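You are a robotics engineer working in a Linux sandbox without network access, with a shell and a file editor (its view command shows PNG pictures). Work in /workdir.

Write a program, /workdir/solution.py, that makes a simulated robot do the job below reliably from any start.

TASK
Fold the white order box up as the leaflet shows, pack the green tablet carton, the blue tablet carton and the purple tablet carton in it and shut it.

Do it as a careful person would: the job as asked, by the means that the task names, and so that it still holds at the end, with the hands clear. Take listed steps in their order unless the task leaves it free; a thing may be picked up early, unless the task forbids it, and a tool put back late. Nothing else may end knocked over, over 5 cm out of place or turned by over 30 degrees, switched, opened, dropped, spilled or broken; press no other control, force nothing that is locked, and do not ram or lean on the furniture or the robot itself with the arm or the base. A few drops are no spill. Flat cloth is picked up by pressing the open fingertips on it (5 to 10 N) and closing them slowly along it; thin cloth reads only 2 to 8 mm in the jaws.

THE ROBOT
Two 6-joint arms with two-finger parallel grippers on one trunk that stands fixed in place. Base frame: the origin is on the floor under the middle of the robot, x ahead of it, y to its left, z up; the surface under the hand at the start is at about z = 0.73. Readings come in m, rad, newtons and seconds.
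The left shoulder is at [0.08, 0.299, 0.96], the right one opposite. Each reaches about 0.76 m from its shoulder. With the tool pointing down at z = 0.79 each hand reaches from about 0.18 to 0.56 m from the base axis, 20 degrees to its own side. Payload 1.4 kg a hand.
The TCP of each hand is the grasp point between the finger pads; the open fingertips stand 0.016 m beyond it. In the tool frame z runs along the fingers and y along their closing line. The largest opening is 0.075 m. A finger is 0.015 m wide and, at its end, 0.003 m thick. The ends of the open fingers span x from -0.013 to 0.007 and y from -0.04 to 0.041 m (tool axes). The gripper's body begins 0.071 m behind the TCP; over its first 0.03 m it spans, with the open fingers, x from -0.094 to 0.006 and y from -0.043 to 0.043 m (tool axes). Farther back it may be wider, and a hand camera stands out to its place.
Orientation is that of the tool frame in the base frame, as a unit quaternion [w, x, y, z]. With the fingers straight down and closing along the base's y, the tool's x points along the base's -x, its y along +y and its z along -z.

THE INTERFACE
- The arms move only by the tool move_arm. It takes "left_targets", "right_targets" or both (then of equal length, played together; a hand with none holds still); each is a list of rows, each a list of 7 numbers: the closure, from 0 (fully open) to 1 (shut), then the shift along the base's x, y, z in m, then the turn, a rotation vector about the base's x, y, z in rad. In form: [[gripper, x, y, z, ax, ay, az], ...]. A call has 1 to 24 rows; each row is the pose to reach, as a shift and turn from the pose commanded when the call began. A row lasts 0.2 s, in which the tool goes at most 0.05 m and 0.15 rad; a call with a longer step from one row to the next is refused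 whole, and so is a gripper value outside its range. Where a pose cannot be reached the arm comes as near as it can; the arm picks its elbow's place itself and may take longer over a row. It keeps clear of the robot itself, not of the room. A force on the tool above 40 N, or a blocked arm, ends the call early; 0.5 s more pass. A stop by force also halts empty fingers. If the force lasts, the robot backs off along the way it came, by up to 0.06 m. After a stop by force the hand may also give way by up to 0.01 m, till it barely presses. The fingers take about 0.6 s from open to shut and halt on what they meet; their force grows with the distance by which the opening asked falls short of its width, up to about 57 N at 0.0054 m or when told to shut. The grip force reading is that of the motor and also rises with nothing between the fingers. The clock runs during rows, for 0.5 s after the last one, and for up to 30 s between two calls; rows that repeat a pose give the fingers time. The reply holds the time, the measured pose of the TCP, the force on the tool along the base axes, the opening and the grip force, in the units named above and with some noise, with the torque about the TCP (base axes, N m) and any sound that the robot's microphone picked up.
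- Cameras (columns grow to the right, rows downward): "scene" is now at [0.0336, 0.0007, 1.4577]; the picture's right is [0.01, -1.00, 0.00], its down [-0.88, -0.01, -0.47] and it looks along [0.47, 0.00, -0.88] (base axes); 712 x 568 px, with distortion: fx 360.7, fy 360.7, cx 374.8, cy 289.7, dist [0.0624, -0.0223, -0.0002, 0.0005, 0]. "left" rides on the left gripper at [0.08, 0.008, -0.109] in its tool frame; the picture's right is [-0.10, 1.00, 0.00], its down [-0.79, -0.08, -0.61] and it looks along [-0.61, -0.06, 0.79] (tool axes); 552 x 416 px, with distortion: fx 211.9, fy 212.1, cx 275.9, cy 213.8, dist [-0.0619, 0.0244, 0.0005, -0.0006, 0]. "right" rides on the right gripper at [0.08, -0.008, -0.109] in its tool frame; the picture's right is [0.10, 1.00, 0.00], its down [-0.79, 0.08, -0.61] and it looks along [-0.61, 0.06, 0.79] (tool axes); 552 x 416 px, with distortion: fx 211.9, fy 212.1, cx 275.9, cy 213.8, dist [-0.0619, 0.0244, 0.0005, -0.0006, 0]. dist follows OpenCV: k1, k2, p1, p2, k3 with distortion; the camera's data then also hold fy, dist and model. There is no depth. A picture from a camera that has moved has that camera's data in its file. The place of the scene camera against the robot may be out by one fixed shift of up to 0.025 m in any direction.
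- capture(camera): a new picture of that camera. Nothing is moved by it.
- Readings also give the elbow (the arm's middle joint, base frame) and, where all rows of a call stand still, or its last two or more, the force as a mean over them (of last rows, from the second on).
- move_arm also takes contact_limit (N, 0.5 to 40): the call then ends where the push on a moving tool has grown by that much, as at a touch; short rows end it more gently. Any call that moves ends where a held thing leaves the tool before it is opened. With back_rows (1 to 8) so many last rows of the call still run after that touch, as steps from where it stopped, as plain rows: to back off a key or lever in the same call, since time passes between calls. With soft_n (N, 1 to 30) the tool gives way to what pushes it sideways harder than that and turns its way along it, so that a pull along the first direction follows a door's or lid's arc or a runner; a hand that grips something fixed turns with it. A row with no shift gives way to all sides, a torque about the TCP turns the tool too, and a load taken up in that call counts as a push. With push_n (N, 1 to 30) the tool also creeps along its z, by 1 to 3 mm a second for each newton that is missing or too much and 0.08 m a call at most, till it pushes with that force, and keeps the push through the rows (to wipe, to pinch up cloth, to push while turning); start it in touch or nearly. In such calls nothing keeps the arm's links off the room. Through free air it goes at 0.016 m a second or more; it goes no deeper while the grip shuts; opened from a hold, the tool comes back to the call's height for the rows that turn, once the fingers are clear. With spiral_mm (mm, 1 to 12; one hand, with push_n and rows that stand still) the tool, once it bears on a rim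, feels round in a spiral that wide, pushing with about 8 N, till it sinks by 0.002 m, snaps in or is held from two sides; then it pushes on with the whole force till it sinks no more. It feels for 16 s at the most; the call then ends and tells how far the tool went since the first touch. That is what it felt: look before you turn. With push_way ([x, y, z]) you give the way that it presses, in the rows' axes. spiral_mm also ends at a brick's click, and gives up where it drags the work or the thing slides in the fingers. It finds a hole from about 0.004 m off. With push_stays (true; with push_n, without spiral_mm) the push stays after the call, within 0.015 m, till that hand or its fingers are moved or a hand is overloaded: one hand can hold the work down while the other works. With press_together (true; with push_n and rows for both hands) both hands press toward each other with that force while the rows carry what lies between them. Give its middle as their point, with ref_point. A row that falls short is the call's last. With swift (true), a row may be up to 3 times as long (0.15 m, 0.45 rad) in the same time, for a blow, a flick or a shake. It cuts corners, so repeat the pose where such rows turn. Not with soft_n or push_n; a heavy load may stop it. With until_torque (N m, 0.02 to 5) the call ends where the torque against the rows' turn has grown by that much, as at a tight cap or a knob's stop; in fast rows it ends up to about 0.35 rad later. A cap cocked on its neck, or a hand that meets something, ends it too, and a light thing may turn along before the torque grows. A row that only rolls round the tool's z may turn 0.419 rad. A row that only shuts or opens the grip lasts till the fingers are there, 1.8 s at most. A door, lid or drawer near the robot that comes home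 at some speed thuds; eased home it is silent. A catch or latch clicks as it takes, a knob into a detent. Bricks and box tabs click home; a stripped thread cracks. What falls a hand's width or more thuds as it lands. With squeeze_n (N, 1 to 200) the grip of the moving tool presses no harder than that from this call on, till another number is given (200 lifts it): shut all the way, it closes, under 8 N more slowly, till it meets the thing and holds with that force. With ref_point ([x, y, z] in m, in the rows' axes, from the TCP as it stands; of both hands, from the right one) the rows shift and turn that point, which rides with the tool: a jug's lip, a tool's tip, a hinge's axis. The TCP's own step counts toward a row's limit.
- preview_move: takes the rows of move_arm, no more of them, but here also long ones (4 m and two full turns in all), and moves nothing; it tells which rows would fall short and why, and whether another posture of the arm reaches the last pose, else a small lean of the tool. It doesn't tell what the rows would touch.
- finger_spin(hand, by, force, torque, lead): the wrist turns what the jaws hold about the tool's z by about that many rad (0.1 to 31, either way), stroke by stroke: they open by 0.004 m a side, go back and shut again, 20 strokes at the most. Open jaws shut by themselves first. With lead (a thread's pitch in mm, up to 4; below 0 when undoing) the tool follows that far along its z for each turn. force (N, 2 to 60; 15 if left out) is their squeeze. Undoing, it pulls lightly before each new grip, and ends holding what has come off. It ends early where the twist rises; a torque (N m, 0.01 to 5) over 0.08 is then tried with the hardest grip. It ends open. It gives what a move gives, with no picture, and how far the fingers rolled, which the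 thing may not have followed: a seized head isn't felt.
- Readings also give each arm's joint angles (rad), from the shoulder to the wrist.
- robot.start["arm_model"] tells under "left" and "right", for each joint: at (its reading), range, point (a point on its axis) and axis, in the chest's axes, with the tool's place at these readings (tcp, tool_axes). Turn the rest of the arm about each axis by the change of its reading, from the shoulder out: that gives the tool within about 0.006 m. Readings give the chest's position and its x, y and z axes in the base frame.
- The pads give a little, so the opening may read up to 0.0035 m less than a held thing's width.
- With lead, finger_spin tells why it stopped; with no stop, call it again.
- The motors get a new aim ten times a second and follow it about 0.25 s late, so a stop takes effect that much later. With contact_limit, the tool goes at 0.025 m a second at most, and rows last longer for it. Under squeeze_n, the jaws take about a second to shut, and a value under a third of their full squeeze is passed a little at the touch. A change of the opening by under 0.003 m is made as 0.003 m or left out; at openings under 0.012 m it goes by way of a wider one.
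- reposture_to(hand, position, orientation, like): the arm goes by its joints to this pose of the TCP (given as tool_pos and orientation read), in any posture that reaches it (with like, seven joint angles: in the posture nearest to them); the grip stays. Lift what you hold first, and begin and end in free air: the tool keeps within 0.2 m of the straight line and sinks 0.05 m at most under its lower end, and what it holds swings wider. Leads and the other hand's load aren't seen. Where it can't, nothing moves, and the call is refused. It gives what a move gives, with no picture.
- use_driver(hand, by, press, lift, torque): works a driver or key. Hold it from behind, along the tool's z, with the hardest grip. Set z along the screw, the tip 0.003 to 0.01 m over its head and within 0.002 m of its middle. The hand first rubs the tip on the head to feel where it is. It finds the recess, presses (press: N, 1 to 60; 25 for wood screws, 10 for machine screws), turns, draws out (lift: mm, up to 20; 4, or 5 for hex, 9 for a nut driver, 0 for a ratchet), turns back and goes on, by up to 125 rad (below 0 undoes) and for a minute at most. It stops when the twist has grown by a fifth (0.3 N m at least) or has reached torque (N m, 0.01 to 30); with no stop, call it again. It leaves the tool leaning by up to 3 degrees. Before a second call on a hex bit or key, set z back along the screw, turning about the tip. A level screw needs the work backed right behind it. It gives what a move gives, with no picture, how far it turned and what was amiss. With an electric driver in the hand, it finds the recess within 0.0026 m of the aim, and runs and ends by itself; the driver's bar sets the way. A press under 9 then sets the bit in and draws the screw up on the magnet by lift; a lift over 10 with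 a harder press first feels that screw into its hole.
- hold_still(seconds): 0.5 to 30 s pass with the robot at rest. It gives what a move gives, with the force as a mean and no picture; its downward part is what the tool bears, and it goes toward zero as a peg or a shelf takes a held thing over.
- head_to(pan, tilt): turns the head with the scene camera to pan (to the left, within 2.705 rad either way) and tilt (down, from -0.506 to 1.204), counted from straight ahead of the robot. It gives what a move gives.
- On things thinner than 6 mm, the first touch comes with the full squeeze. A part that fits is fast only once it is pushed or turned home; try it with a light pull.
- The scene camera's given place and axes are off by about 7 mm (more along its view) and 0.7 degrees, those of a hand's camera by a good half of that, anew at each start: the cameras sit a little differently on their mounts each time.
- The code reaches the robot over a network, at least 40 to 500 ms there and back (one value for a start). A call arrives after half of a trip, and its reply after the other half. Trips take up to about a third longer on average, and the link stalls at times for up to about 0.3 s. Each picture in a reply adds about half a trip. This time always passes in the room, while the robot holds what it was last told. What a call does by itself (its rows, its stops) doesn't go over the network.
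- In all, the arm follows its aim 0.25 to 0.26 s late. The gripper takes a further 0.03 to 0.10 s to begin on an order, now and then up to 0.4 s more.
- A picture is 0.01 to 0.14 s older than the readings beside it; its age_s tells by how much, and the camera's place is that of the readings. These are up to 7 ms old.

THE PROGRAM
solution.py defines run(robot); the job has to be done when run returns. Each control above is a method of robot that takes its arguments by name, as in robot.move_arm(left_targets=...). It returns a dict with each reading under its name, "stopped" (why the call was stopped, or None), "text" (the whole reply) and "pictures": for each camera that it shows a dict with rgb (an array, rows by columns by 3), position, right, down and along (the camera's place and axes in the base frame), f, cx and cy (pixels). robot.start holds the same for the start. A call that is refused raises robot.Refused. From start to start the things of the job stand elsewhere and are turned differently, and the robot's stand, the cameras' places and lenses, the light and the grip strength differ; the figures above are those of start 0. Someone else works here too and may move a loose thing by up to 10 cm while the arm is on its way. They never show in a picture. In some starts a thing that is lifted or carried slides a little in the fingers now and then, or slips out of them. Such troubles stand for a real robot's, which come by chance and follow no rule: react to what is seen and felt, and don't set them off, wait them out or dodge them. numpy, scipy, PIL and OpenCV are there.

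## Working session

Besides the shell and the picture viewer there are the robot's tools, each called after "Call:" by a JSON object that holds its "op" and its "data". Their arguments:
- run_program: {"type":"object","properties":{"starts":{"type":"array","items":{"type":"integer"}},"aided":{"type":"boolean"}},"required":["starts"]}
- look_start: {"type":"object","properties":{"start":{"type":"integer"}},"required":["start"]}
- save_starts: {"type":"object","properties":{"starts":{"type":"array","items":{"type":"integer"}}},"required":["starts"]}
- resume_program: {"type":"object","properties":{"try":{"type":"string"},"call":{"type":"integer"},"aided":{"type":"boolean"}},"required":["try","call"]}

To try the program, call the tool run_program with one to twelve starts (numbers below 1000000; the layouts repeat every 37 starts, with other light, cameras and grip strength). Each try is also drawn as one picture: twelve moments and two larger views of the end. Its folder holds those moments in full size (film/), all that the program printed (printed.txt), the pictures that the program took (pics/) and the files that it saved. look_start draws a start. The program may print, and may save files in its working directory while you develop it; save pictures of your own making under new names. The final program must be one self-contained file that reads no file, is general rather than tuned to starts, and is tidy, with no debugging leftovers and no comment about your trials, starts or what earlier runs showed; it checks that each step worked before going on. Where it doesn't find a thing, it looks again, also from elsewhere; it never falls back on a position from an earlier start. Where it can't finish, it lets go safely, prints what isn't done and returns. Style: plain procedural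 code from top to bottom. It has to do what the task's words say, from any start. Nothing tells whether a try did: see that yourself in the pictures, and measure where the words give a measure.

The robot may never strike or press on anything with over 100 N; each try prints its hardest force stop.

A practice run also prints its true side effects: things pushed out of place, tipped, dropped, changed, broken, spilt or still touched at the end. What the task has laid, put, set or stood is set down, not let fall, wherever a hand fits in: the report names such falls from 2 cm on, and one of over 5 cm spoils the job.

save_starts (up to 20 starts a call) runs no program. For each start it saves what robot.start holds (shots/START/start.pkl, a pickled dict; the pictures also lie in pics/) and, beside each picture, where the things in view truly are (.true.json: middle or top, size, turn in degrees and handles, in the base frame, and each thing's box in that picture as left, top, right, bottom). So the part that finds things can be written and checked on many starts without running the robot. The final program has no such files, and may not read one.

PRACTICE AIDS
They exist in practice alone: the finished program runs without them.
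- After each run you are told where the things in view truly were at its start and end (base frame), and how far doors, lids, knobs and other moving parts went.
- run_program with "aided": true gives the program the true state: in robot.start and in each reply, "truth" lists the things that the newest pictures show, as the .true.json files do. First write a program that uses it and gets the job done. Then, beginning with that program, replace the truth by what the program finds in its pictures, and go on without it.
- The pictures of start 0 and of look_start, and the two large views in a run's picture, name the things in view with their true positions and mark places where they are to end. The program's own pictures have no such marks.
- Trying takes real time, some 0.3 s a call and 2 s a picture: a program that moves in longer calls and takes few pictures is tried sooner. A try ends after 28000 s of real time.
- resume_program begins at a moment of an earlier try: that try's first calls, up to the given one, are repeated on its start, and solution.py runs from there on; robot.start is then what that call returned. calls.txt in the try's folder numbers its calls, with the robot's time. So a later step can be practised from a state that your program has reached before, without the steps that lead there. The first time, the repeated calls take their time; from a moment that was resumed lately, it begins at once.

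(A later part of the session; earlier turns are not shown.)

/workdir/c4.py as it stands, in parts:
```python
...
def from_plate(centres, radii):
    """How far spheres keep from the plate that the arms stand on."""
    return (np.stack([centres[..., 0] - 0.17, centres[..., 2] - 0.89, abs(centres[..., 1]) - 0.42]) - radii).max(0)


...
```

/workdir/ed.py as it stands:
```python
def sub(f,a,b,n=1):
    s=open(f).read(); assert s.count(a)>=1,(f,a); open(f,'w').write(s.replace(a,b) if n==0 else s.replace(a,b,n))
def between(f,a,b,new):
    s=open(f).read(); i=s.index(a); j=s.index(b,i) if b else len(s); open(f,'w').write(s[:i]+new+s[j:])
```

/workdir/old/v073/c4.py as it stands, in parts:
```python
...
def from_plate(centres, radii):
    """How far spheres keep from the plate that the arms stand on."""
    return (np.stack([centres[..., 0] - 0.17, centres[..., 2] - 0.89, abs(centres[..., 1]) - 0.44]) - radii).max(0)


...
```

```bash
cd /workdir && sed -n 70,84p c4.py && cat c3.py c6.py
```

```text
        q = joints_for(hand, nearer, w.R[None])
        return np.clip(q[np.argmax(np.minimum(joint_margin(q), 0.1))], JOINT_LOW + 0.06, JOINT_HIGH - 0.06)

    def room_on(route):
        centres, radii = spheres(hand, *route)
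        box = box_points(S.mean[BOX])
        return min((look_up(S.room, centres) - radii).min(), from_plate(centres, radii).min() + 0.02,
                   gap((centres, radii), spheres(other(hand), *pose(other(hand)))).min(),
                   gap((centres, radii), (box, np.zeros(len(box)))).min(), 0.025)

    if step_count(S.aim[hand], goal, 0.04, 0.3) > 1:
        ends = [(lifted(S.aim[hand], height), lifted(goal, height)) for height in (0.82, 0.86, 0.9, 0.94)]
        routes = [joint_route(hand, a, b) for a, b in ends]
        routes += [joint_route(hand, a, np.r_[a[0], REST[hand][1:]], np.r_[b[0], REST[hand][1:]], b) for a, b in ends[::2]]
        rooms = np.array([room_on(route) for route in routes])
# ---------------------------------------------------------------- the cartons in a picture

# The colours of the cartons' bands, the table and the card against the white of a label (logs of red, green and blue).
BANDS = {'green': (-0.78, -0.32, -0.61), 'blue': (-0.8, -0.53, -0.21), 'purple': (-0.4, -0.8, -0.57)}
BEIGE, CARD_WHITE = (-0.28, -0.34, -0.49), (-0.2, -0.2, -0.24)
CARTON_TOP = 0.017


def tone(log_rgb):
    """A colour with most of its brightness taken out."""
    return np.float32(log_rgb - 0.75 * np.mean(log_rgb, -1, keepdims=True))


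def carton_pattern(name, ground, window, degrees, slant, step):
    """How the carton shows on the plane of its top (half band, half label, with its sides), and which part counts."""
    pattern, mask = np.array(ground), False
    for depth, colour in ((1, (-0.6, -0.62, -0.66)), (0.5, np.add(BANDS[name], -0.4)), (0, None)):
        x, y = np.moveaxis(((window - depth * slant) @ about(UP, degrees))[..., :2] * 1000, -1, 0)
        within = np.minimum(36 - abs(x), 20 - abs(y))
        on, band = (np.clip(0.5 + mm / step / 1000, 0, 1)[..., None] for mm in (within, y))
        pattern = (1 - on) * pattern + on * (colour if depth else band * BANDS[name])
        mask = mask | (within > -7 + 4 * depth)
    return tone(pattern), np.float32(mask)


def in_box_frame(place):
    """A place (x, y, turn) as seen from the box, in mm and degrees."""
    return np.r_[(place[:2] - S.mean[:2]) @ about(UP, S.mean[2])[:2, :2] * 1000, wrap(place[2] - S.mean[2])]


def over_box(place):
    x, y, _ = in_box_frame(place)
    return abs(x) < 90 and -100 < y < 200


def match_carton(view, name, centre, reach, turns, step):
    """How well, and where near the centre (x, y, turn), the picture shows the carton."""
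    top = ground_grid(centre, reach + 0.06, step) + CARTON_TOP * UP
    image = sample(tone(np.log(view.rgb)), project(view, top))
    window = ground_grid((0, 0), 0.06, step)
    edge = len(window) // 2
    slant = np.clip((view.at - np.r_[centre[:2], 0]) / (view.at[2] - TABLE), -1.3, 1.3) * CARTON_TOP
    ground = CARD_WHITE if reach < 0.05 and over_box(centre) else BEIGE
    best = (-1, centre)
    for degrees in centre[2] + np.array(turns):
        pattern, mask = carton_pattern(name, ground, window, degrees, slant, step)
        pattern = (pattern - pattern[mask > 0].mean(0)) * mask[..., None]
        sums = cv2.filter2D(image, -1, mask)
        spread = cv2.filter2D(dot(image, image), -1, mask) - dot(sums, sums) / mask.sum()
        scores = 2 * cv2.matchTemplate(image, pattern, cv2.TM_CCORR) / (spread[edge:-edge, edge:-edge] + np.square(pattern).sum())
        i, j = np.unravel_index(scores.argmax(), scores.shape)
        if scores[i, j] > best[0]:
            best = (scores[i, j], np.r_[top[i + edge, j + edge, :2], degrees])
    return best


def band_shows(view, name, place):
    """Whether a band of the carton's colour lies at the place, with its label beside it and an end either way."""
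    patch = ground_grid((0, 0), 0.004, 0.002).reshape(-1, 3) + (CARTON_TOP - TABLE) * UP
    band, *round_it = (sample(np.log(view.rgb), project(view, on_box(place, x, y, 0) + patch * [long, 1, 1] @ about(UP, place[2]).T)).mean(0)
                       for x, y, long in ((0, 10, 7), (0, -10, 7), (52, 10, 1), (-52, 10, 1)))
    hue, contrast = BANDS[name] - np.mean(BANDS[name]), band - round_it
    hue, contrast = hue / np.linalg.norm(hue), contrast - contrast.mean(1, keepdims=True)
    return (contrast @ hue).min() > 0.1 and contrast[0] @ hue > 0.85 * np.linalg.norm(contrast[0])


def find_carton(view, name, place, reach, swing=180):
    """The carton's place (x, y, turn) within a reach and a swing of the given one, or None."""
    least = 0.65 if reach > 0.05 else 0.5
    for reach, swing, degrees, step in ((reach, swing, 15, 0.004), (0.024, swing, 10, 0.003), (0.005, 7, 2, 0.001)):
        score, place = match_carton(view, name, place, reach, range(-swing, swing + 1, degrees), step)
    S.quality = score  #dev
    return place if score > least and band_shows(view, name, place) else None


# ---------------------------------------------------------------- the table and what stands on it

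CELL = 0.01
GROUND = ground_grid((0.35, 0), 0.75, CELL)
HEIGHTS = np.arange(30) * CELL
TALLEST = 0.145                   # how tall a thing is taken to be if no table shows behind it


def cell_of(points):
    return (points[..., :2] - GROUND[0, 0, :2]) / CELL


def look_up(field, points):
    """The value of a map of the table (or of the room over it) at the points."""
    cells = np.concatenate([cell_of(points), (points[..., 2:3] - TABLE) / CELL][:field.ndim - 1], -1)
    return ndimage.map_coordinates(field, np.moveaxis(cells, -1, 0), order=1, mode='nearest')


def hull(cells):
    return cv2.fillConvexPoly(np.zeros(cells.shape, np.uint8), cv2.convexHull(np.argwhere(cells.T)), 1) > 0


def grown(cells, by):
    return ndimage.distance_transform_edt(~cells) <= by / CELL


def covered_by(outlines):
    cells = np.zeros(GROUND.shape[:2], np.uint8)
    for corners in outlines:
        cv2.fillPoly(cells, [np.int32(cell_of(corners)[:, ::-1] * 16)], 1, shift=4)
    return cells > 0


def carton_corners(place):
    return np.array([on_box(place, x, y, 0) for x, y in ((36, 20), (-36, 20), (-36, -20), (36, -20))])


def survey(view, earlier=None):
    """Map from a picture how far each place is from the table's edge, and from what may stand on the table.

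    With an earlier map, that one is added to: wherever either picture shows the table behind a place, nothing stands there.
    """
    known = grown(covered_by(panel_corners(S.mean[BOX])), 0.015)
    for place in S.cartons.values():
        known |= grown(covered_by([carton_corners(place)]), 0.02)
    uv = project(view, GROUND)
    colour = sample(np.log(cv2.blur(view.rgb, (3, 3))), uv)
    warm = colour[..., 0] - colour[..., 2]
    near = grown(known, 0.05) & ~known & visible(view, GROUND)
    off = colour - np.median(colour[near & (warm > np.percentile(warm[near], 85) - 0.06)], 0)
    lighter, tinted = off.mean(-1), np.linalg.norm(off - off.mean(-1, keepdims=True), axis=-1)
    seamless = cv2.morphologyEx(view.light, cv2.MORPH_CLOSE, np.ones((5, 5)))
    rough = sample(cv2.morphologyEx(seamless, cv2.MORPH_GRADIENT, np.ones((5, 5))), uv)
    beige = visible(view, GROUND) & (tinted < 0.055) & (abs(lighter + 0.15) < 0.6)
    parts = ndimage.label(ndimage.binary_opening(beige & (rough < 0.15) | known, np.ones((3, 3))))[0]
    table = np.isin(parts, parts[known & (parts > 0)]) & ~known
    table = ndimage.binary_closing(table | known & hull(table & near), np.ones((2, 2)))
    foot = view.at * [1, 1, 0]
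    along_rays = np.array([look_up(np.float32(table), foot + (GROUND - foot) * share) > 0.5 for share in np.arange(0.5, 1, 0.02)])
    things = ndimage.binary_opening(~table & ~known & hull(table) & along_rays.any(0), np.ones((2, 2)))
    hidden = np.stack([look_up(np.float32(table | known), foot + (GROUND - foot) / (1 - z / (view.at[2] - TABLE))) < 0.5
                       for z in HEIGHTS], -1)
    solid = things[..., None] & np.logical_and.accumulate(hidden, -1) & (HEIGHTS < TALLEST)
    gaudy = ~table & ~known & ((lighter > 0.03) | (tinted > 0.3)) & (GROUND[..., 0] > 0.25)
    solid[..., :4] |= ndimage.binary_opening(gaudy, np.ones((3, 3)))[..., None]
    if earlier:
        table = table | earlier.table
        solid = solid & np.logical_and.accumulate(earlier.hidden, -1) | earlier.solid & np.logical_and.accumulate(hidden, -1)
        hidden &= earlier.hidden
    S.map = SimpleNamespace(table=table, solid=solid, hidden=hidden)
    S.room = np.float32(ndimage.distance_transform_edt(~solid) - 0.5) * CELL
    S.footing = np.float32(ndimage.distance_transform_edt(table) - ndimage.distance_transform_edt(~table)) * CELL - CELL / 2


def carton_distance(points):
    """How far the points are from the nearest carton that lies on the table."""
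    distance = np.full(points.shape[:-1], 1.0)
    for place in S.cartons.values():
        beyond = abs((points - on_box(place, 0, 0, 0)) @ about(UP, place[2])) - [0.036, 0.02, CARTON_TOP]
        distance = np.minimum(distance, np.linalg.norm(np.maximum(beyond, 0), axis=-1) + np.minimum(beyond[..., :2].max(-1), 0))
    return distance


# ---------------------------------------------------------------- handling the cartons

STATION = np.array([0.39, 0])      # about where both hands can work on the box
PLACES_INSIDE = (0, -50, 50)


def carton_grip(place, facing, z, jaws):
    return straddle(crease_frame(place, (0, 0), (0, 1), facing), 0, z, 0, jaws)


def carton_outline(hand, facing, place=ORIGIN):
    return {hand: [carton_grip(place, facing, z, 60) for z in (6, 62)]}


def grip_ease(hand, places):
    """For each place, how well the hand takes a carton there, and the facing for that."""
    values = np.array([ease(carton_outline(hand, facing), places) for facing in (1, -1)])
    return values.max(0), 1 - 2 * values.argmax(0)


def take_from_memory(name):
    """Where a carton lies; it is looked for if that isn't known. From here on it no longer counts as being in the way."""
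    if name in S.cartons:
        return S.cartons.pop(name)
    for view in side_views():
        inside_box = [(place_inside(S.mean[BOX], x, 1), 0.03) for x in PLACES_INSIDE if 'front' in S.done]
        for centre, reach in [(np.array([0.4, 0, 0]), 0.6), (view.at * [1, 1, 0], 0.25)] + inside_box:
            place = find_carton(view, name, centre, reach)
            if place is not None:
                if look_up(S.footing, place[None]) < 0:
                    S.cartons[name] = place
                    survey(view, S.map)
                return S.cartons.pop(name, place)
    raise Stuck(f"the {name} carton can't be seen")


def see_carton(hand, name, place, goal):
    """Bring the hand to the goal near a carton and find the carton from there."""
    travel(hand, goal)
    view = picture(hand)
    seen = find_carton(view, name, place, 0.03, 30)
    if seen is None:
        seen = find_carton(view, name, place, 0.14)
    note('carton', name, 'q%.2f' % S.quality, seen is not None and carton_error(name, seen))  #dev
    if seen is None:
        raise Moved
    return seen


def free_table(places, box):
    """How far a carton at each of the places would be from the table's edge, the box and other things."""
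    points = np.concatenate([places[..., :2], 0 * places[..., :1] + TABLE], -1)
    things = np.minimum(look_up(S.room, points), carton_distance(points)) - 0.05
    from_box = look_up(ndimage.distance_transform_edt(~covered_by(panel_corners(S.mean[BOX]))) * CELL, points) - 0.045
    return np.minimum(np.minimum(things, look_up(S.footing, points) - 0.045), from_box if box else 1)


def table_places(turns):
    return np.stack(np.meshgrid(np.arange(0.19, 0.6, 0.015), np.arange(-0.6, 0.6, 0.015), turns), -1).reshape(-1, 3)


def draw_nearer(name, place):
    """Drag a carton that no hand can grip to where one can, or else a part of the way."""
    leanings = np.array([about(UP, a) @ about([0, 1, 0], lean) @ about(UP, b - a) @ DOWN
                         for lean in (8, 16, 24, 34, 44, 54) for a in range(0, 360, 15) for b in range(0, 360, 15)])
    top = np.array([0, 0, 1000 * CARTON_TOP])
    hand = max(HANDS, key=lambda hand: drag_ease(hand, on_box(place, *top), leanings).max())
    leanings = leanings[np.argsort(-drag_ease(hand, on_box(place, *top), leanings))[:500]]
    goals = table_places([place[2]])
    goals = goals[(np.linalg.norm(goals - place, axis=1) > 0.03) & (free_table(goals, False) > 0)]
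    cost = np.linalg.norm(goals - place, axis=1) + 20 * np.maximum(-free_table(np.linspace(place, goals, 12)[2:], True), 0).mean(0)
    cost += 0.1 * np.minimum(lack(grip_ease(hand, goals)[0]), 4)
    best = np.argsort(cost)[:40]
    eases = np.array([np.min([drag_ease(hand, on_box(each, *top), leanings) for each in np.linspace(place, goal, 4)], 0)
                      for goal in goals[best]])
    if not (eases > -0.05).any():                  # the map overstates what stands about, so it may be grazed
        raise Stuck(f"the {name} carton is out of reach")
    worth = np.minimum(eases, AMPLE) + 3 * np.minimum(eases, 0.05) - 0.1 * leanings[:, 2, 2] - 0.5 * cost[best, None]
    i, j = np.unravel_index(worth.argmax(), worth.shape)
    goal, R = goals[best[i]], leanings[j]
    note('draw', name, hand, goal.round(2), round(cost[best[i]], 2), round(eases[i, j], 2), R[:, 2].round(2), R[:, 0].round(2))  #dev
    rest(other(hand))
    seen = see_carton(hand, name, place, waypoint(on_box(place, *top) + 0.07 * UP, R, OPEN))
    if apart(seen, place) < 0.04:
        drag(hand, np.array([on_box(p, *top) for p in np.linspace(seen, goal, 8)]), [R] * 8)
        seen = see_carton(hand, name, np.r_[goal[:2], seen[2]], S.aim[hand])
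    S.cartons[name] = seen
    raise Moved


def pick_up(hand, name, place, facing):
    rest(other(hand))
    seen = see_carton(hand, name, place, carton_grip(place, facing, 62, OPEN))
    if apart(seen, place) > 0.035:
        S.cartons[name] = seen
        raise Moved
    jaws = 50 if over_box(seen) else 60
    go(hand, carton_grip(seen, facing, 62, jaws), carton_grip(seen, facing, 30, jaws), free=True)
    settle(hand)
    go(hand, carton_grip(seen, facing, 6 + 3 * over_box(seen), jaws), step=0.008)
    if not 34 < grip(hand, S.aim[hand], 25) < 44:
        raise Halted
    go(hand, raised(S.aim[hand], 0.028))


def carry(hand, goal):
    """Take the held carton to the goal waypoint by the lowest route that keeps clear of everything."""
    start, things = S.aim[hand], box_points(S.mean[BOX])
    things = np.vstack([things, [on_box(c, x, 0, 20) for c in S.cartons.values() for x in (-25, 25)] or things])
    detours = [[changed(end, p=np.array([x, y, start.p[2]]))] for x in (0.25, 0.28, 0.31)
               for y in np.linspace(start.p[1], goal.p[1], 5) for end in (start, goal)]
    routes = []
    for detour in [[]] + detours:
        p, R = joint_route(hand, *(joints_for(hand, w.p, w.R) for w in [start, *detour, goal]))
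        below = ((np.linalg.norm(p[:, None, :2] - things[:, :2], axis=-1) < 0.075) * (things[:, 2] - TABLE)).max(1)
        p[:, 2] = TABLE + TIP[2] + np.maximum(below + 0.022, 0.035)
        centres, radii = spheres(hand, p, R, 40)
        clear = [np.minimum((look_up(S.room, centres + height * UP) - radii).min(-1), look_up(S.room, p + height * UP) - 0.03) > 0.012
                 for height in HEIGHTS]
        p[:, 2] = ndimage.maximum_filter1d(p[:, 2] + HEIGHTS[np.argmax(clear, 0)], 3)
        room = min(joint_margin(joints_for(hand, p, R)).min() - 0.05, from_plate(*spheres(hand, p, R, 40)).min(), look_up(S.footing, p).min())
        if room > 0.01 or not detour:
            routes.append((p[:, 2].max() + p[:, 2].mean() + 0.001 * len(p), p, R))
    _, p, R = min(routes, key=lambda route: route[0])
    note('carry at', round((p[:, 2].max() - TABLE - TIP[2]) * 1000))  #dev
    go(hand, *[changed(start, p=p, R=R) for p, R in zip(p, R)], goal, free=True)
    if opening(hand) < 30:
        raise Halted


def lower(hand, above, place, facing, z):
    """Lower the held carton at `above`, and at last to the place z mm over the table; tells whether it got there."""
    go(hand, carton_grip(above, facing, z + 32, 0), free=True)
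    settle(hand)
    go(hand, carton_grip(above, facing, z + 11, 0), carton_grip(place, facing, z + 8, 0), carton_grip(place, facing, z + 4, 0), step=0.008)
    note('lowered', round(1000 * (pose(hand)[0][2] - S.aim[hand].p[2])))  #dev
    return pose(hand)[0][2] - S.aim[hand].p[2] < 0.008


def release(hand):
    here = changed(S.aim[hand], jaws=45)
    go(hand, here, here, here, raised(here, 0.055), raised(here, 0.055, jaws=OPEN), squeeze_n=200)


def set_down(hand, place, facing):
    carry(hand, carton_grip(place, facing, 35, 0))
    lower(hand, place, place, facing, 3 * over_box(place))
    release(hand)


def out_of_the_way(places):
    """How far places are from where the blank lies and where it will be turned about."""
    return np.minimum(np.minimum(*(np.linalg.norm(places[..., :2] - centre, axis=-1) for centre in (STATION, S.mean[:2]))), 0.37)


def park(name):
    """Move a carton one step toward a spot where it isn't in the way of the folding; tells whether it may stay."""
    place = take_from_memory(name)
    spots = table_places(np.arange(0, 180, 30))
    spots = spots[free_table(spots, False) > 0]
    eases = {hand: grip_ease(hand, spots)[0] for hand in HANDS}
    worth = {hand: out_of_the_way(spots) - 0.03 * lack(eases[hand]) - (free_table(spots, True) < 0) for hand in HANDS}
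    takers = [hand for hand in HANDS if grip_ease(hand, place)[0] > ENOUGH - 0.02]
    best = max(HANDS, key=lambda hand: min(worth[hand].max(), 0.29) + 0.03 * (hand in takers))
    note('park', name, round(out_of_the_way(place), 2), takers, {h: round(worth[h].max(), 2) for h in HANDS})  #dev
    if out_of_the_way(place) > min(worth[best].max() - 0.03, 0.3) or not takers and np.linalg.norm(place[:2] - STATION) > 0.2:
        S.cartons[name] = place
        return True
    if not takers:
        draw_nearer(name, place)
    hand = best if best in takers else takers[0]
    spot = spots[((worth[hand] if hand == best else np.minimum(*eases.values())) - 0.2 * np.hypot(*(spots - place)[:, :2].T)).argmax()]
    facing = grip_ease(hand, place)[1][0]
    spot[2] += 180 * (grip_ease(hand, spot)[1][0] != facing)
    note('to', hand, spot.round(2))  #dev
    pick_up(hand, name, place, facing)
    set_down(hand, spot, facing)
    S.cartons[name] = see_carton(hand, name, spot, S.aim[hand])
    return hand == best


def place_inside(box, x, end):
    return np.r_[on_box(box, x, 5, 0)[:2], box[2] + 90 * end]


def lies_inside(place):
    x, y, degrees = in_box_frame(place)
    return abs(x) < 60 and -6 < y < 20 and abs(abs(degrees) - 90) < 12


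def put_inside(hand, facing, x, end):
    """Lay the held carton in its place in the box; tells whether that could be done."""
    wide = 1.1 * x                 # coming down here, no finger lands on the middle carton
    carry(hand, carton_grip(place_inside(S.mean[BOX], wide, end), facing, 62, 0))
    for last in (False, False, False, True):
        settle(hand, 0.005)
        seen = look(picture(hand))
        above, place = (place_inside(S.mean[BOX], each, end) for each in (wide, x))
        if not seen or ease(carton_outline(hand, facing), place)[0] < 0.05:
            return False
        over = carton_grip(above, facing, 62, 0)
        near = np.linalg.norm((over.p - pose(hand)[0])[:2]) < 0.015
        go(hand, raised(S.aim[hand], 0.005), over, free=True)
        if (near or last) and (lower(hand, above, place, facing, 3) or last):
            release(hand)
            return True
        go(hand, over)
        loosen(0.005, 2)


def pack(name):
    """Move a carton one step toward its place in the box; tells whether it is seen to lie there."""
    place = take_from_memory(name)
    if not lies_inside(place):
        facings = {hand: facing[0] for hand in HANDS for value, facing in [grip_ease(hand, place)] if value > ENOUGH - 0.02}
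        if not facings:
            draw_nearer(name, place)
        if not over_box(place):
            S.cartons[name] = place
        # The middle one goes in first: put in later, it would push its neighbours under the lid's wings.
        free = [x for x in PLACES_INSIDE if x not in S.packed][:2 if 0 in S.packed else 1]
        hand, x, end = bring([way(name + ' carton', None, (hand, x, end), carton_outline(hand, facings[hand], place_inside(ORIGIN, x, end)))
                              for hand in facings for x in free for end in (1, -1)]).arguments
        S.cartons.pop(name, None)
        pick_up(hand, name, place, facings[hand])
        if not put_inside(hand, facings[hand], x, end):
            set_down(hand, place, facings[hand])
            find_box()
            return False
        look(picture(hand))
        place = see_carton(hand, name, place_inside(S.mean[BOX], x, end), S.aim[hand])
    if not lies_inside(place):
        S.cartons[name] = place
        return False
    S.packed.add(min(PLACES_INSIDE, key=lambda x: abs(x - in_box_frame(place)[0])))
    return True


def for_each_carton(step):
    for name in BANDS:
        keep_trying(lambda: step(name), 10, f"the {name} carton couldn't be moved")


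# ---------------------------------------------------------------- the job

def wake(robot):
    S.robot, S.reply = robot, robot.start
    S.mean, S.cov = np.zeros(47), np.zeros((47, 47))
    S.done, S.tried, S.packed, S.cartons, S.clicks, S.sprung = set(), set(), set(), {}, 0, (0, 0)
    S.room, S.footing = np.ones((2, 2, 2)), np.ones((2, 2))
    expect(slice(0, 3), [0.4, 0, 0], [0.3, 0.3, 180])
    expect(SCENE, 0, [0.012] * 3 + [0.009] * 3)
    S.sent, S.aim, S.last_q, S.heading, S.lag, S.lag_cov, S.mount, S.mount_score, S.mount_looks = ({} for _ in range(9))
    for hand in HANDS:
        # The joints may be off by degrees, but in such a way that the TCP is off by millimetres only.
        J = pose_for(hand, joints_for(hand, SHOULDER[hand] * [6, 0.4, 0.85], DOWN))[2][:3]
        information = np.diag(np.radians([1, 2.5, 2.5, 2.5, 1.8, 3.5]) ** -2) + J.T @ J / 0.005 ** 2
        lasting = slice(ARM[hand].start, ARM[hand].start + 6)
        S.cov[lasting, lasting] = np.linalg.inv(information)
        S.aim[hand] = waypoint(UP, DOWN, min(opening(hand), OPEN))
        forget_aim(hand)
        S.heading[hand] = np.zeros(6)
        S.lag[hand] = np.array([[0, friction] for friction in (0.004, 0.02, 0.014, 0.018, 0.012, 0.012)])
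        S.lag_cov[hand] = np.array([np.diag([0.004, 0.005]) ** 2] * 6)
        S.mount_score[hand], S.mount_looks[hand] = np.zeros(len(MOUNT_SHIFTS)), 0


def get_bearings():
    """Find the box, the cartons and the free table, with all three cameras agreeing on where they are."""
    rest(*HANDS)
    S.reply = S.robot.head_to(pan=0, tilt=1.05)
    for calibrated in (False, True):
        view = look(picture('scene')) if calibrated else None
        view = view or find_box()
        places = {name: find_carton(view, name, np.array([0.45, 0, 0]), 0.5) for name in BANDS}
        S.cartons = {name: place for name, place in places.items() if place is not None}
        survey(view)
        for hand in HANDS * (not calibrated):
            points = np.array([on_box(S.mean[BOX], 0, y, 20) for y in (-30, 20, 70, 120)])
            travel(hand, over_point(hand, points[drag_ease(hand, points).argmax()]))
            look(picture(hand))
            rest(hand)
    return True


def run(robot):
    wake(robot)
    try:
        keep_trying(get_bearings, 3, "the table couldn't be looked over")
        for_each_carton(park)
        work_through(flap_ways('right side', 'left side'), 'sides')
        work_through(ear_ways(), 'ears')
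        work_through(flap_ways('wall top') + upright_ways(), 'hem and the sides')
        work_through(front_ways(), 'front wall')
        work_through(flap_ways('right lid wing', 'left lid wing', 'lid flap'), "lid's wings and flap")
        for_each_carton(pack)
        keep_trying(shut_box, 20, "the lid didn't stay shut")
        print('The box is folded, packed and shut.')
    except (Stuck, robot.Refused) as trouble:
        let_go_of_all()
        for hand in HANDS:
            with suppress(Halted):
                rest(hand)
        print(f'Not finished: {trouble}. The box is not shut and holds {len(S.packed)} of the 3 cartons.')
```

```bash
cd /workdir && cat dev.py mk.py fin.py xb.py sm.sh && ls old
```

```text
import sys, pickle, time, traceback, zlib
np.set_printoptions(precision=4,suppress=True,linewidth=200,legacy='1.25')
OUT=open('log.txt','w'); LOG=[]; TRUTH={}; RESUME=None; UNTIL=99; SIMT=2400
#RES
AB=dict(zip(NAMES[1:],'Rs Ls Rfe Lfe Rbe Lbe fw wt iw bw lid Rw Lw fl'.split()))
def log(*a): print(*a,file=OUT,flush=True)
def tr(n): return tr('wall top')+tr('inner wall') if n=='hem' else round(TRUTH[n]['now']) if n in TRUTH else 0
def tangles(): return ' '.join(f'{a}{tr(n)}' for n,a in AB.items() if abs(tr(n))>1)
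def note(*a): log('     ',*[f'{AB.get(x,x)}={tr(x)}' if isinstance(x,str) and (x in AB or x=='hem') else x for x in a])
def front_truth(): return '%d/%d/%d S%d/%d E%d/%d'%tuple(tr(n) for n in('front wall','wall top','inner wall','right side','left side','right front ear','left front ear'))
def lid_truth():
    if not TRUTH: return ''
    S.robot.capture(camera='scene'); b=TRUTH['box']
    return ' '.join(f'{a}{tr(n)}' for n,a in AB.items() if a in('bw','lid','fl'))+' %s'%np.r_[(b['centre'][:2]-S.mean[:2])@about(UP,S.mean[2])[:2,:2]*1000,b['tilt']].round()
def carton_error(name,p):
    t=TRUTH.get(name+' tablet carton'); return np.r_[(p[:2]-t['centre'][:2])*1000,wrap(p[2]-t['yaw']),t['foot_top_z'][1]*1000-747].round() if t else p.round(3)
def snap(): return zlib.compress(pickle.dumps({k:({h:np.float16(x-x.max()) for h,x in v.items()} if k=='mount_score' else np.float16(np.minimum(v,.2)) if k=='room' else v) for k,v in vars(S).items() if k not in('robot','reply')}))
def mark(tag): LOG.append(dict(what='mark',tag=tag,t=S.reply['t'],call=S.robot.n,snap=snap(),truth=dict(TRUTH))); log('== MARK',tag,'call',S.robot.n,'t',round(S.reply['t']),S.mean[:3].round(2),tangles())
class Spy:
    def __init__(s,r): s.r=r; s.start=r.start; s.Refused=r.Refused; s.n=0; s.last=None; s.take(r.start)
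    def take(s,r):
        for t in r.get('truth') or []: TRUTH[t['name'].replace('white order box','').strip() or 'box']=t
    def __getattr__(s,name):
        def call(**k):
            if S.reply['t']>SIMT and not getattr(Spy,'late',0): Spy.late=1; raise KeyboardInterrupt('time')
            r=getattr(s.r,name)(**k); s.n+=1; s.take(r)
            LOG.append(dict(what=name,call=s.n,args=k,tr={n:tr(n) for n in AB},box=TRUTH.get('box'),**{a:b for a,b in r.items() if a not in('pictures','truth')}))
            if name=='capture': LOG[-1]['pic']={a:b for a,b in r['pictures'][k['camera']].items() if a!='rgb'}
            if name=='move_arm':
                extra=[l[:150] for l in r['text'].split('\n') if not l.startswith(('stops so far','stopped','t:','left_','right_','chest','head','left joints','right joints'))]
                msg=((r['stopped'] or '')[:90],extra)
                if (msg[0] and 'left the tool' not in msg[0] or extra) and str(msg)[:50]!=s.last: log('   !!',s.n,[f.name for f in traceback.extract_stack() if f.name not in('call','go')][-1],*msg)
                s.last=str(msg)[:50]
            return r
        return call
_cf=command_for
def command_for(hand,w):
    q=joints_for(hand,w.p,w.R)-joint_error(hand)
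    if joint_margin(q)<-.03 and getattr(Spy,'warned',-99)<S.robot.n-15: Spy.warned=S.robot.n; log('   RANGE',S.robot.n,hand,q.round(2))
    return _cf(hand,w)
_look=look
def look(view,*a,**k):
    pre=(S.mean.copy(),S.cov.copy()); v0={x:getattr(view,x) for x in('at','R','pivot','link','camera')}; v=_look(view,*a,**k); b=TRUTH.get('box')
    err='' if not b else '%s'%np.r_[(S.mean[:2]-b['centre'][:2])*1000,wrap(S.mean[2]-b['yaw'])].round(); un=a[0] if a and a[0] else {}
    log('  look',S.robot.n,view.camera[0],'q%.2f'%S.quality,err or S.mean[:3].round(3),' '.join(f'{s}{angle(n):.0f}'+(f'/{tr(n)}' if b else '') for n,s in AB.items() if n in un or ('hem' in un and s in('wt','iw')) or (b and abs(angle(n)-tr(n))>7)))
    LOG.append(dict(what='look',call=S.robot.n,a=a,k=k,pre=pre,post=S.mean.copy(),q=S.quality,view0=v0,view=v and {x:getattr(v,x) for x in('at','R','pivot')},truth=dict(TRUTH)))
    return v
_fc=find_carton
def find_carton(view,*a):
    r=_fc(view,*a); LOG.append(dict(what='carton',call=S.robot.n,a=a,view={x:getattr(view,x) for x in('at','R','pivot','camera')},box=S.mean[BOX].copy(),r=r,q=S.quality,truth=dict(TRUTH))); return r
def stages():
    return [lambda: keep_trying(get_bearings,3,'bearings'), lambda: for_each_carton(park), lambda: work_through(flap_ways('right side', 'left side'),'sides'),
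            lambda: work_through(ear_ways(),'ears'), lambda: work_through(flap_ways('wall top') + upright_ways(),'hem'), lambda: work_through(front_ways(),'front'),
            lambda: work_through(flap_ways('right lid wing', 'left lid wing', 'lid flap'),'wings'), lambda: for_each_carton(pack),
            lambda: keep_trying(shut_box,20,'lid')]
def run(robot):
    wake(Spy(robot)); first=0
    global RESUME,SIMT
    if RESUME:
        RESUME=RESUME[min(RESUME,key=lambda t:abs(t-robot.start['t']))]; SIMT+=robot.start['t']
        d=pickle.loads(zlib.decompress(RESUME[0])); d['mount_score']={h:np.float64(x) for h,x in d['mount_score'].items()}; d['room']=np.float32(d['room']); vars(S).update(d); S.robot.n=RESUME[1]; TRUTH.update({**RESUME[2],**TRUTH}); first=RESUME[3]+1
    try:
        for i,f in enumerate(stages()):
            if first<=i<=UNTIL: f(); mark(i)
    except BaseException: log('Error '+' < '.join(f'{f.name}:{f.lineno}' for f in traceback.extract_tb(sys.exc_info()[2])[::-1][:6])+' '+repr(sys.exc_info()[1])[:200])
    finally: log('END',S.reply['t'],tangles()); pickle.dump(LOG,open('log.pkl','wb'))
import os,sys,pickle,py_compile,glob
# mk.py UNTIL SIMT [try stage]... -> builds solution.py (dev); embeds the states at those marks (picked by robot time) and prints the call numbers
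s=''.join(open(f).read() for f in sorted(glob.glob('c[0-9].py'))+['dev.py']+os.environ.get('X','').split()).replace('UNTIL=99; SIMT=2400',f'UNTIL={sys.argv[1]}; SIMT={sys.argv[2]}')
R={}
for t,st in zip(sys.argv[3::2],sys.argv[4::2]):
    d=glob.glob('runs/'+t)[0]; m=[r for r in pickle.load(open(d+'/log.pkl','rb')) if r['what']=='mark' and str(r['tag'])==st][-1]
    R[m['t']]=(m['snap'],m['call'],m['truth'],m['tag']); print('resume',d,'call',m['call'],'t',m['t'])
if R: s=s.replace('#RES','RESUME='+repr(R))
open('solution.py','w').write(s); py_compile.compile('solution.py',doraise=True)
import glob,re,py_compile,sys
parts=[''.join(l for l in open(f) if not l.rstrip().endswith('#dev')).strip('\n') for f in sorted(glob.glob('c[0-9].py'))]
s='\n\n\n'.join(parts)+'\n'
out=sys.argv[1] if len(sys.argv)>1 else 'solution.py'
open(out,'w').write(s); py_compile.compile(out,doraise=True); print(out,s.count('\n'),'lines; longest',max(map(len,s.split('\n'))))
assert 'note(' not in s and 'truth' not in s and 'S.quality' not in s and 'dbg' not in s
def stages():
    def extra():
        def step():
            place = take_from_memory('purple')
            value, facing = grip_ease('right', place)
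            note('purple at', place.round(3), value)
            if value[0] < ENOUGH - 0.02: draw_nearer('purple', place)
            pick_up('right', 'purple', place, facing[0]); set_down('right', place, facing[0]); rest('right'); return True
        keep_trying(step, 6, 'no')
    return [lambda: keep_trying(get_bearings,3,'bearings'), extra]
#!/bin/bash
# sm.sh RUN : one line per start + lid notes
for d in runs/$1_start*; do echo "## ${d#runs/} $(grep MARK $d/log.txt | awk '{printf "%s ",$7}') $(grep -E '^END' $d/log.txt | sed -E 's/Rs[0-9]+ Ls.*fw/fw/') $(grep -E '^Error' $d/log.txt | sed -E 's/.*(Stuck|Keyb)/\1/' | cut -c1-70)"; [ -n "$2" ] && { grep 'MARK 7' $d/log.txt | grep -oE 'Rw.*' | tr '\n' '|'; awk '/MARK 7/{on=1} on' $d/log.txt | grep -E "^ +(over|hinge|ready|bent|steered|stop|down|pressed|bands|!!)" | head -$2 | sed -E 's/^ *//; s/  */ /g; s/\. / /g; s/\.\]/]/; s/\[ /[/; s/ lid/\//; s/ fl/\//; s/bw//' | cut -c1-60 | tr '\n' '|'; echo; }; done
an1.py
an2.py
an3.py
c3_057.py
c5_063.py
e1.py
e10.py
e2.py
e3.py
e4.py
e5.py
e6.py
e7.py
e8.py
e9.py
kin.py
lib0.py
lib1.py
m4_057.py
mk.sh
ops.py
ops2.py
reach.py
v066
v067
v068
v073
v1
x.py
```

```bash
cd /workdir && python3 - <<'E'
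from ed import *
sub('c4.py','abs(centres[..., 1]) - 0.42','abs(centres[..., 1]) - 0.44')
E
mkdir -p old/v077 && cp c?.py dev.py old/v077/ && python3 mk.py 8 2200 && timeout 550 python3 mock.py 058_start39 -1 2>&1 | tail -15
```

```text
058_start39 ok 0 warn 10 legs 400 calls 894 s cpu 12
```

Call:
{"op": "run_program", "data": {"starts": [111,112,115,116,117,118,120,121,123,124,126,128], "aided": true}}

```text
start 111: the program ran to its end; ended at 1465 s after 749 calls; force stops 1, the hardest at 40 N; side effects: none; picture: runs/078_start111/film.png
truly, at the start (base frame, m): white order box middle [0.434, 0.044, 0.731], turned 101.0 degrees; green tablet carton middle [0.507, 0.283, 0.738], turned -150.0 degrees; white order box inside top [0.433, 0.043, 0.733], turned 101.0 degrees; blue tablet carton middle [0.34, 0.274, 0.738], turned 31.0 degrees; purple tablet carton middle [0.34, -0.217, 0.738], turned -18.0 degrees; white order box lid flap middle [0.222, 0.002, 0.731], turned to 0.0 degrees (shut 90.0, open 0.0); white order box lid middle [0.288, 0.015, 0.731], turned to -0.0 degrees (shut 90.0, open 0.0); white order box left lid wing middle [0.304, -0.08, 0.731], turned to 0.0 degrees (shut 90.0, open 0.0); white order box back wall middle [0.359, 0.029, 0.731], turned to -0.0 degrees (shut 90.0, open 0.0); white order box left back ear middle [0.38, -0.076, 0.731], turned to 0.0 degrees (shut 90.0, open 0.0); white order box right lid wing middle [0.267, 0.11, 0.731], turned to 0.0 degrees (shut 90.0, open 0.0); white order box right back ear middle [0.339, 0.134, 0.731], turned to 0.0 degrees (shut 90.0, open 0.0); white order box left side middle [0.455, -0.061, 0.731], turned to 0.0 degrees (shut 90.0, open 0.0); white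 order box right side middle [0.414, 0.149, 0.731], turned to 0.0 degrees (shut 90.0, open 0.0); white order box right front ear middle [0.491, 0.164, 0.731], turned to -0.0 degrees (shut 90.0, open 0.0); white order box front wall middle [0.51, 0.059, 0.731], turned to -0.0 degrees (shut 90.0, open 0.0)
truly, at the end (base frame, m): white order box middle [0.37, 0.058, 0.731], turned 1.0 degrees; green tablet carton middle [0.37, 0.058, 0.741], turned 90.0 degrees; white order box inside top [0.37, 0.06, 0.733], turned 1.0 degrees; blue tablet carton middle [0.319, 0.062, 0.741], turned -89.0 degrees; purple tablet carton middle [0.418, 0.06, 0.741], turned -90.0 degrees; grooved post middle [0.393, -0.486, 0.794], turned -90.0 degrees; grooved post middle [0.393, -0.43, 0.794], turned -90.0 degrees; grooved post middle [0.393, -0.374, 0.794], turned -90.0 degrees; peg board middle [0.393, -0.43, 0.744], turned -90.0 degrees
truly, parts that move: white order box lid flap turns from 90 (shut) to 0 (open) degrees: 0 at the start, 0 to 107.7 on the way, 80.9 at the end; white order box lid turns from 90 (shut) to 0 (open) degrees: -0 at the start, -7.2 to 96.5 on the way, 96.5 at the end; white order box left lid wing turns from 90 (shut) to 0 (open) degrees: 0 at the start, 0 to 155.1 on the way, 87.5 at the end; white order box back wall turns from 90 (shut) to 0 (open) degrees: -0 at the start, -0.6 to 90.7 on the way, 87.2 at the end; white order box left back ear turns from 90 (shut) to 0 (open) degrees: 0 at the start, -24.3 to 172 on the way, 89.4 at the end; white order box right lid wing turns from 90 (shut) to 0 (open) degrees: 0 at the start, 0 to 166.7 on the way, 92.9 at the end; white order box right back ear turns from 90 (shut) to 0 (open) degrees: 0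 at the start, -35.7 to 172 on the way, 90.3 at the end; white order box left side turns from 90 (shut) to 0 (open) degrees: 0 at the start, 0 to 144.6 on the way, 89.9 at the end

start 112: the program ran to its end; ended at 1175 s after 683 calls; force stops 1, the hardest at 40 N; side effects: none; picture: runs/078_start112/film.png
truly, at the start (base frame, m): white order box middle [0.291, 0.069, 0.731], turned -67.0 degrees; green tablet carton middle [0.32, 0.284, 0.738], turned 88.0 degrees; white order box inside top [0.292, 0.069, 0.733], turned -67.0 degrees; blue tablet carton middle [0.512, 0.281, 0.738], turned -146.0 degrees; purple tablet carton middle [0.287, -0.189, 0.738], turned 126.0 degrees; white order box right front ear middle [0.259, -0.06, 0.731], turned to -0.0 degrees (shut 90.0, open 0.0); white order box right side middle [0.332, -0.03, 0.731], turned to 0.0 degrees (shut 90.0, open 0.0); white order box left back ear middle [0.32, 0.197, 0.731], turned to 0.0 degrees (shut 90.0, open 0.0); white order box front wall middle [0.219, 0.039, 0.731], turned to -0.0 degrees (shut 90.0, open 0.0); white order box wall top middle [0.197, 0.03, 0.731], turned to -0.0 degrees (shut 90.0, open 0.0); white order box inner wall middle [0.176, 0.021, 0.731], turned to -0.0 degrees (shut 90.0, open 0.0); white order box left lid wing middle [0.394, 0.216, 0.731], turned to 0.0 degrees (shut 90.0, open 0.0); white order box left side middle [0.25, 0.168, 0.731], turned to 0.0 degrees (shut 90.0, open 0.0); white order box right back ear middle [0.402, -0.001, 0.731], turned to 0.0 degrees (shut 90.0, open 0.0); white order box back wall middle [0.362, 0.098, 0.731], turned to -0.0 degrees (shut 90.0, open 0.0); white order box lid middle [0.429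, 0.126, 0.731], turned to -0.0 degrees (shut 90.0, open 0.0)
truly, at the end (base frame, m): white order box middle [0.361, -0.004, 0.731], turned -180.0 degrees; green tablet carton middle [0.361, -0.008, 0.741], turned 92.0 degrees; white order box inside top [0.361, -0.006, 0.733], turned -180.0 degrees; blue tablet carton middle [0.31, -0.003, 0.741], turned 91.0 degrees; purple tablet carton middle [0.411, -0.007, 0.741], turned -91.0 degrees; grooved post middle [0.343, -0.486, 0.794], turned -90.0 degrees; grooved post middle [0.343, -0.43, 0.794], turned -90.0 degrees; grooved post middle [0.343, -0.374, 0.794], turned -90.0 degrees; peg board middle [0.343, -0.43, 0.744], turned -90.0 degrees; battery middle [0.453, -0.485, 0.755], turned -90.0 degrees; battery middle [0.453, -0.423, 0.755], turned -90.0 degrees
truly, parts that move: white order box right front ear turns from 90 (shut) to 0 (open) degrees: -0 at the start, -22.7 to 168.1 on the way, 89.5 at the end; white order box right side turns from 90 (shut) to 0 (open) degrees: 0 at the start, 0 to 144 on the way, 89.9 at the end; white order box left back ear turns from 90 (shut) to 0 (open) degrees: 0 at the start, -27.9 to 172 on the way, 90 at the end; white order box front wall turns from 90 (shut) to 0 (open) degrees: -0 at the start, -0.2 to 90.2 on the way, 89.3 at the end; white order box wall top turns from 90 (shut) to 0 (open) degrees: -0 at the start, -0 to 98.2 on the way, 87 at the end; white order box inner wall turns from 90 (shut) to 0 (open) degrees: -0 at the start, -0.8 to 110 on the way, 92.3 at the end; white order box left lid wing turns from 90 (shut) to 0 (open) degrees: 0 at the start, 0 to 169.6 on the way, 93.8 at the end; white order box left side turns from 90 (shut) to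 0 (open) degrees: 0 at the start, 0 to 146.3 on the way, 89.8 at the end

start 115: the program ran to its end; ended at 1226 s after 717 calls; force stops 0; side effects: none; picture: runs/078_start115/film.png
truly, at the start (base frame, m): white order box middle [0.359, 0.01, 0.731], turned -93.0 degrees; green tablet carton middle [0.303, 0.261, 0.738], turned -142.0 degrees; white order box inside top [0.361, 0.01, 0.733], turned -93.0 degrees; blue tablet carton middle [0.516, 0.186, 0.738], turned -15.0 degrees; purple tablet carton middle [0.472, -0.189, 0.738], turned 132.0 degrees; white order box right side middle [0.354, -0.097, 0.731], turned to 0.0 degrees (shut 90.0, open 0.0); white order box right front ear middle [0.275, -0.093, 0.731], turned to -0.0 degrees (shut 90.0, open 0.0); white order box front wall middle [0.282, 0.014, 0.731], turned to -0.0 degrees (shut 90.0, open 0.0); white order box wall top middle [0.258, 0.015, 0.731], turned to -0.0 degrees (shut 90.0, open 0.0); white order box right back ear middle [0.43, -0.1, 0.731], turned to 0.0 degrees (shut 90.0, open 0.0); white order box inner wall middle [0.234, 0.016, 0.731], turned to 0.0 degrees (shut 90.0, open 0.0); white order box back wall middle [0.436, 0.006, 0.731], turned to -0.0 degrees (shut 90.0, open 0.0); white order box left front ear middle [0.286, 0.121, 0.731], turned to -0.0 degrees (shut 90.0, open 0.0); white order box right lid wing middle [0.506, -0.094, 0.731], turned to 0.0 degrees (shut 90.0, open 0.0); white order box left side middle [0.364, 0.117, 0.731], turned to 0.0 degrees (shut 90.0, open 0.0); white order box lid middle [0.508, 0.003, 0.731], turned to -0.0 degrees (shut 90.0, open 0.0)
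truly, at the end (base frame, m): white order box middle [0.403, 0.087, 0.731], turned 11.0 degrees; green tablet carton middle [0.403, 0.094, 0.741], turned -78.0 degrees; white order box inside top [0.402, 0.088, 0.733], turned 11.0 degrees; blue tablet carton middle [0.456, 0.096, 0.741], turned 102.0 degrees; purple tablet carton middle [0.355, 0.077, 0.741], turned -79.0 degrees; grooved post middle [0.393, -0.486, 0.794], turned -90.0 degrees; grooved post middle [0.393, -0.43, 0.794], turned -90.0 degrees; grooved post middle [0.393, -0.374, 0.794], turned -90.0 degrees; peg board middle [0.393, -0.43, 0.744], turned -90.0 degrees
truly, parts that move: white order box right side turns from 90 (shut) to 0 (open) degrees: 0 at the start, 0 to 141.6 on the way, 89.8 at the end; white order box right front ear turns from 90 (shut) to 0 (open) degrees: -0 at the start, -16.2 to 171.1 on the way, 89.5 at the end; white order box front wall turns from 90 (shut) to 0 (open) degrees: -0 at the start, -0.3 to 90.6 on the way, 89.3 at the end; white order box wall top turns from 90 (shut) to 0 (open) degrees: -0 at the start, -0 to 99.3 on the way, 82.1 at the end; white order box right back ear turns from 90 (shut) to 0 (open) degrees: 0 at the start, -16.2 to 172 on the way, 91.3 at the end; white order box inner wall turns from 90 (shut) to 0 (open) degrees: 0 at the start, -3.1 to 111 on the way, 96.8 at the end; white order box back wall turns from 90 (shut) to 0 (open) degrees: -0 at the start, -0.2 to 90.7 on the way, 87.1 at the end; white order box left front ear turns from 90 (shut) to 0 (open) degrees: -0 at the start, -22.1 to 172 on the way, 89.5 at the end

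start 116: the program ran to its end; ended at 1219 s after 743 calls; force stops 0; side effects: none; picture: runs/078_start116/film.png
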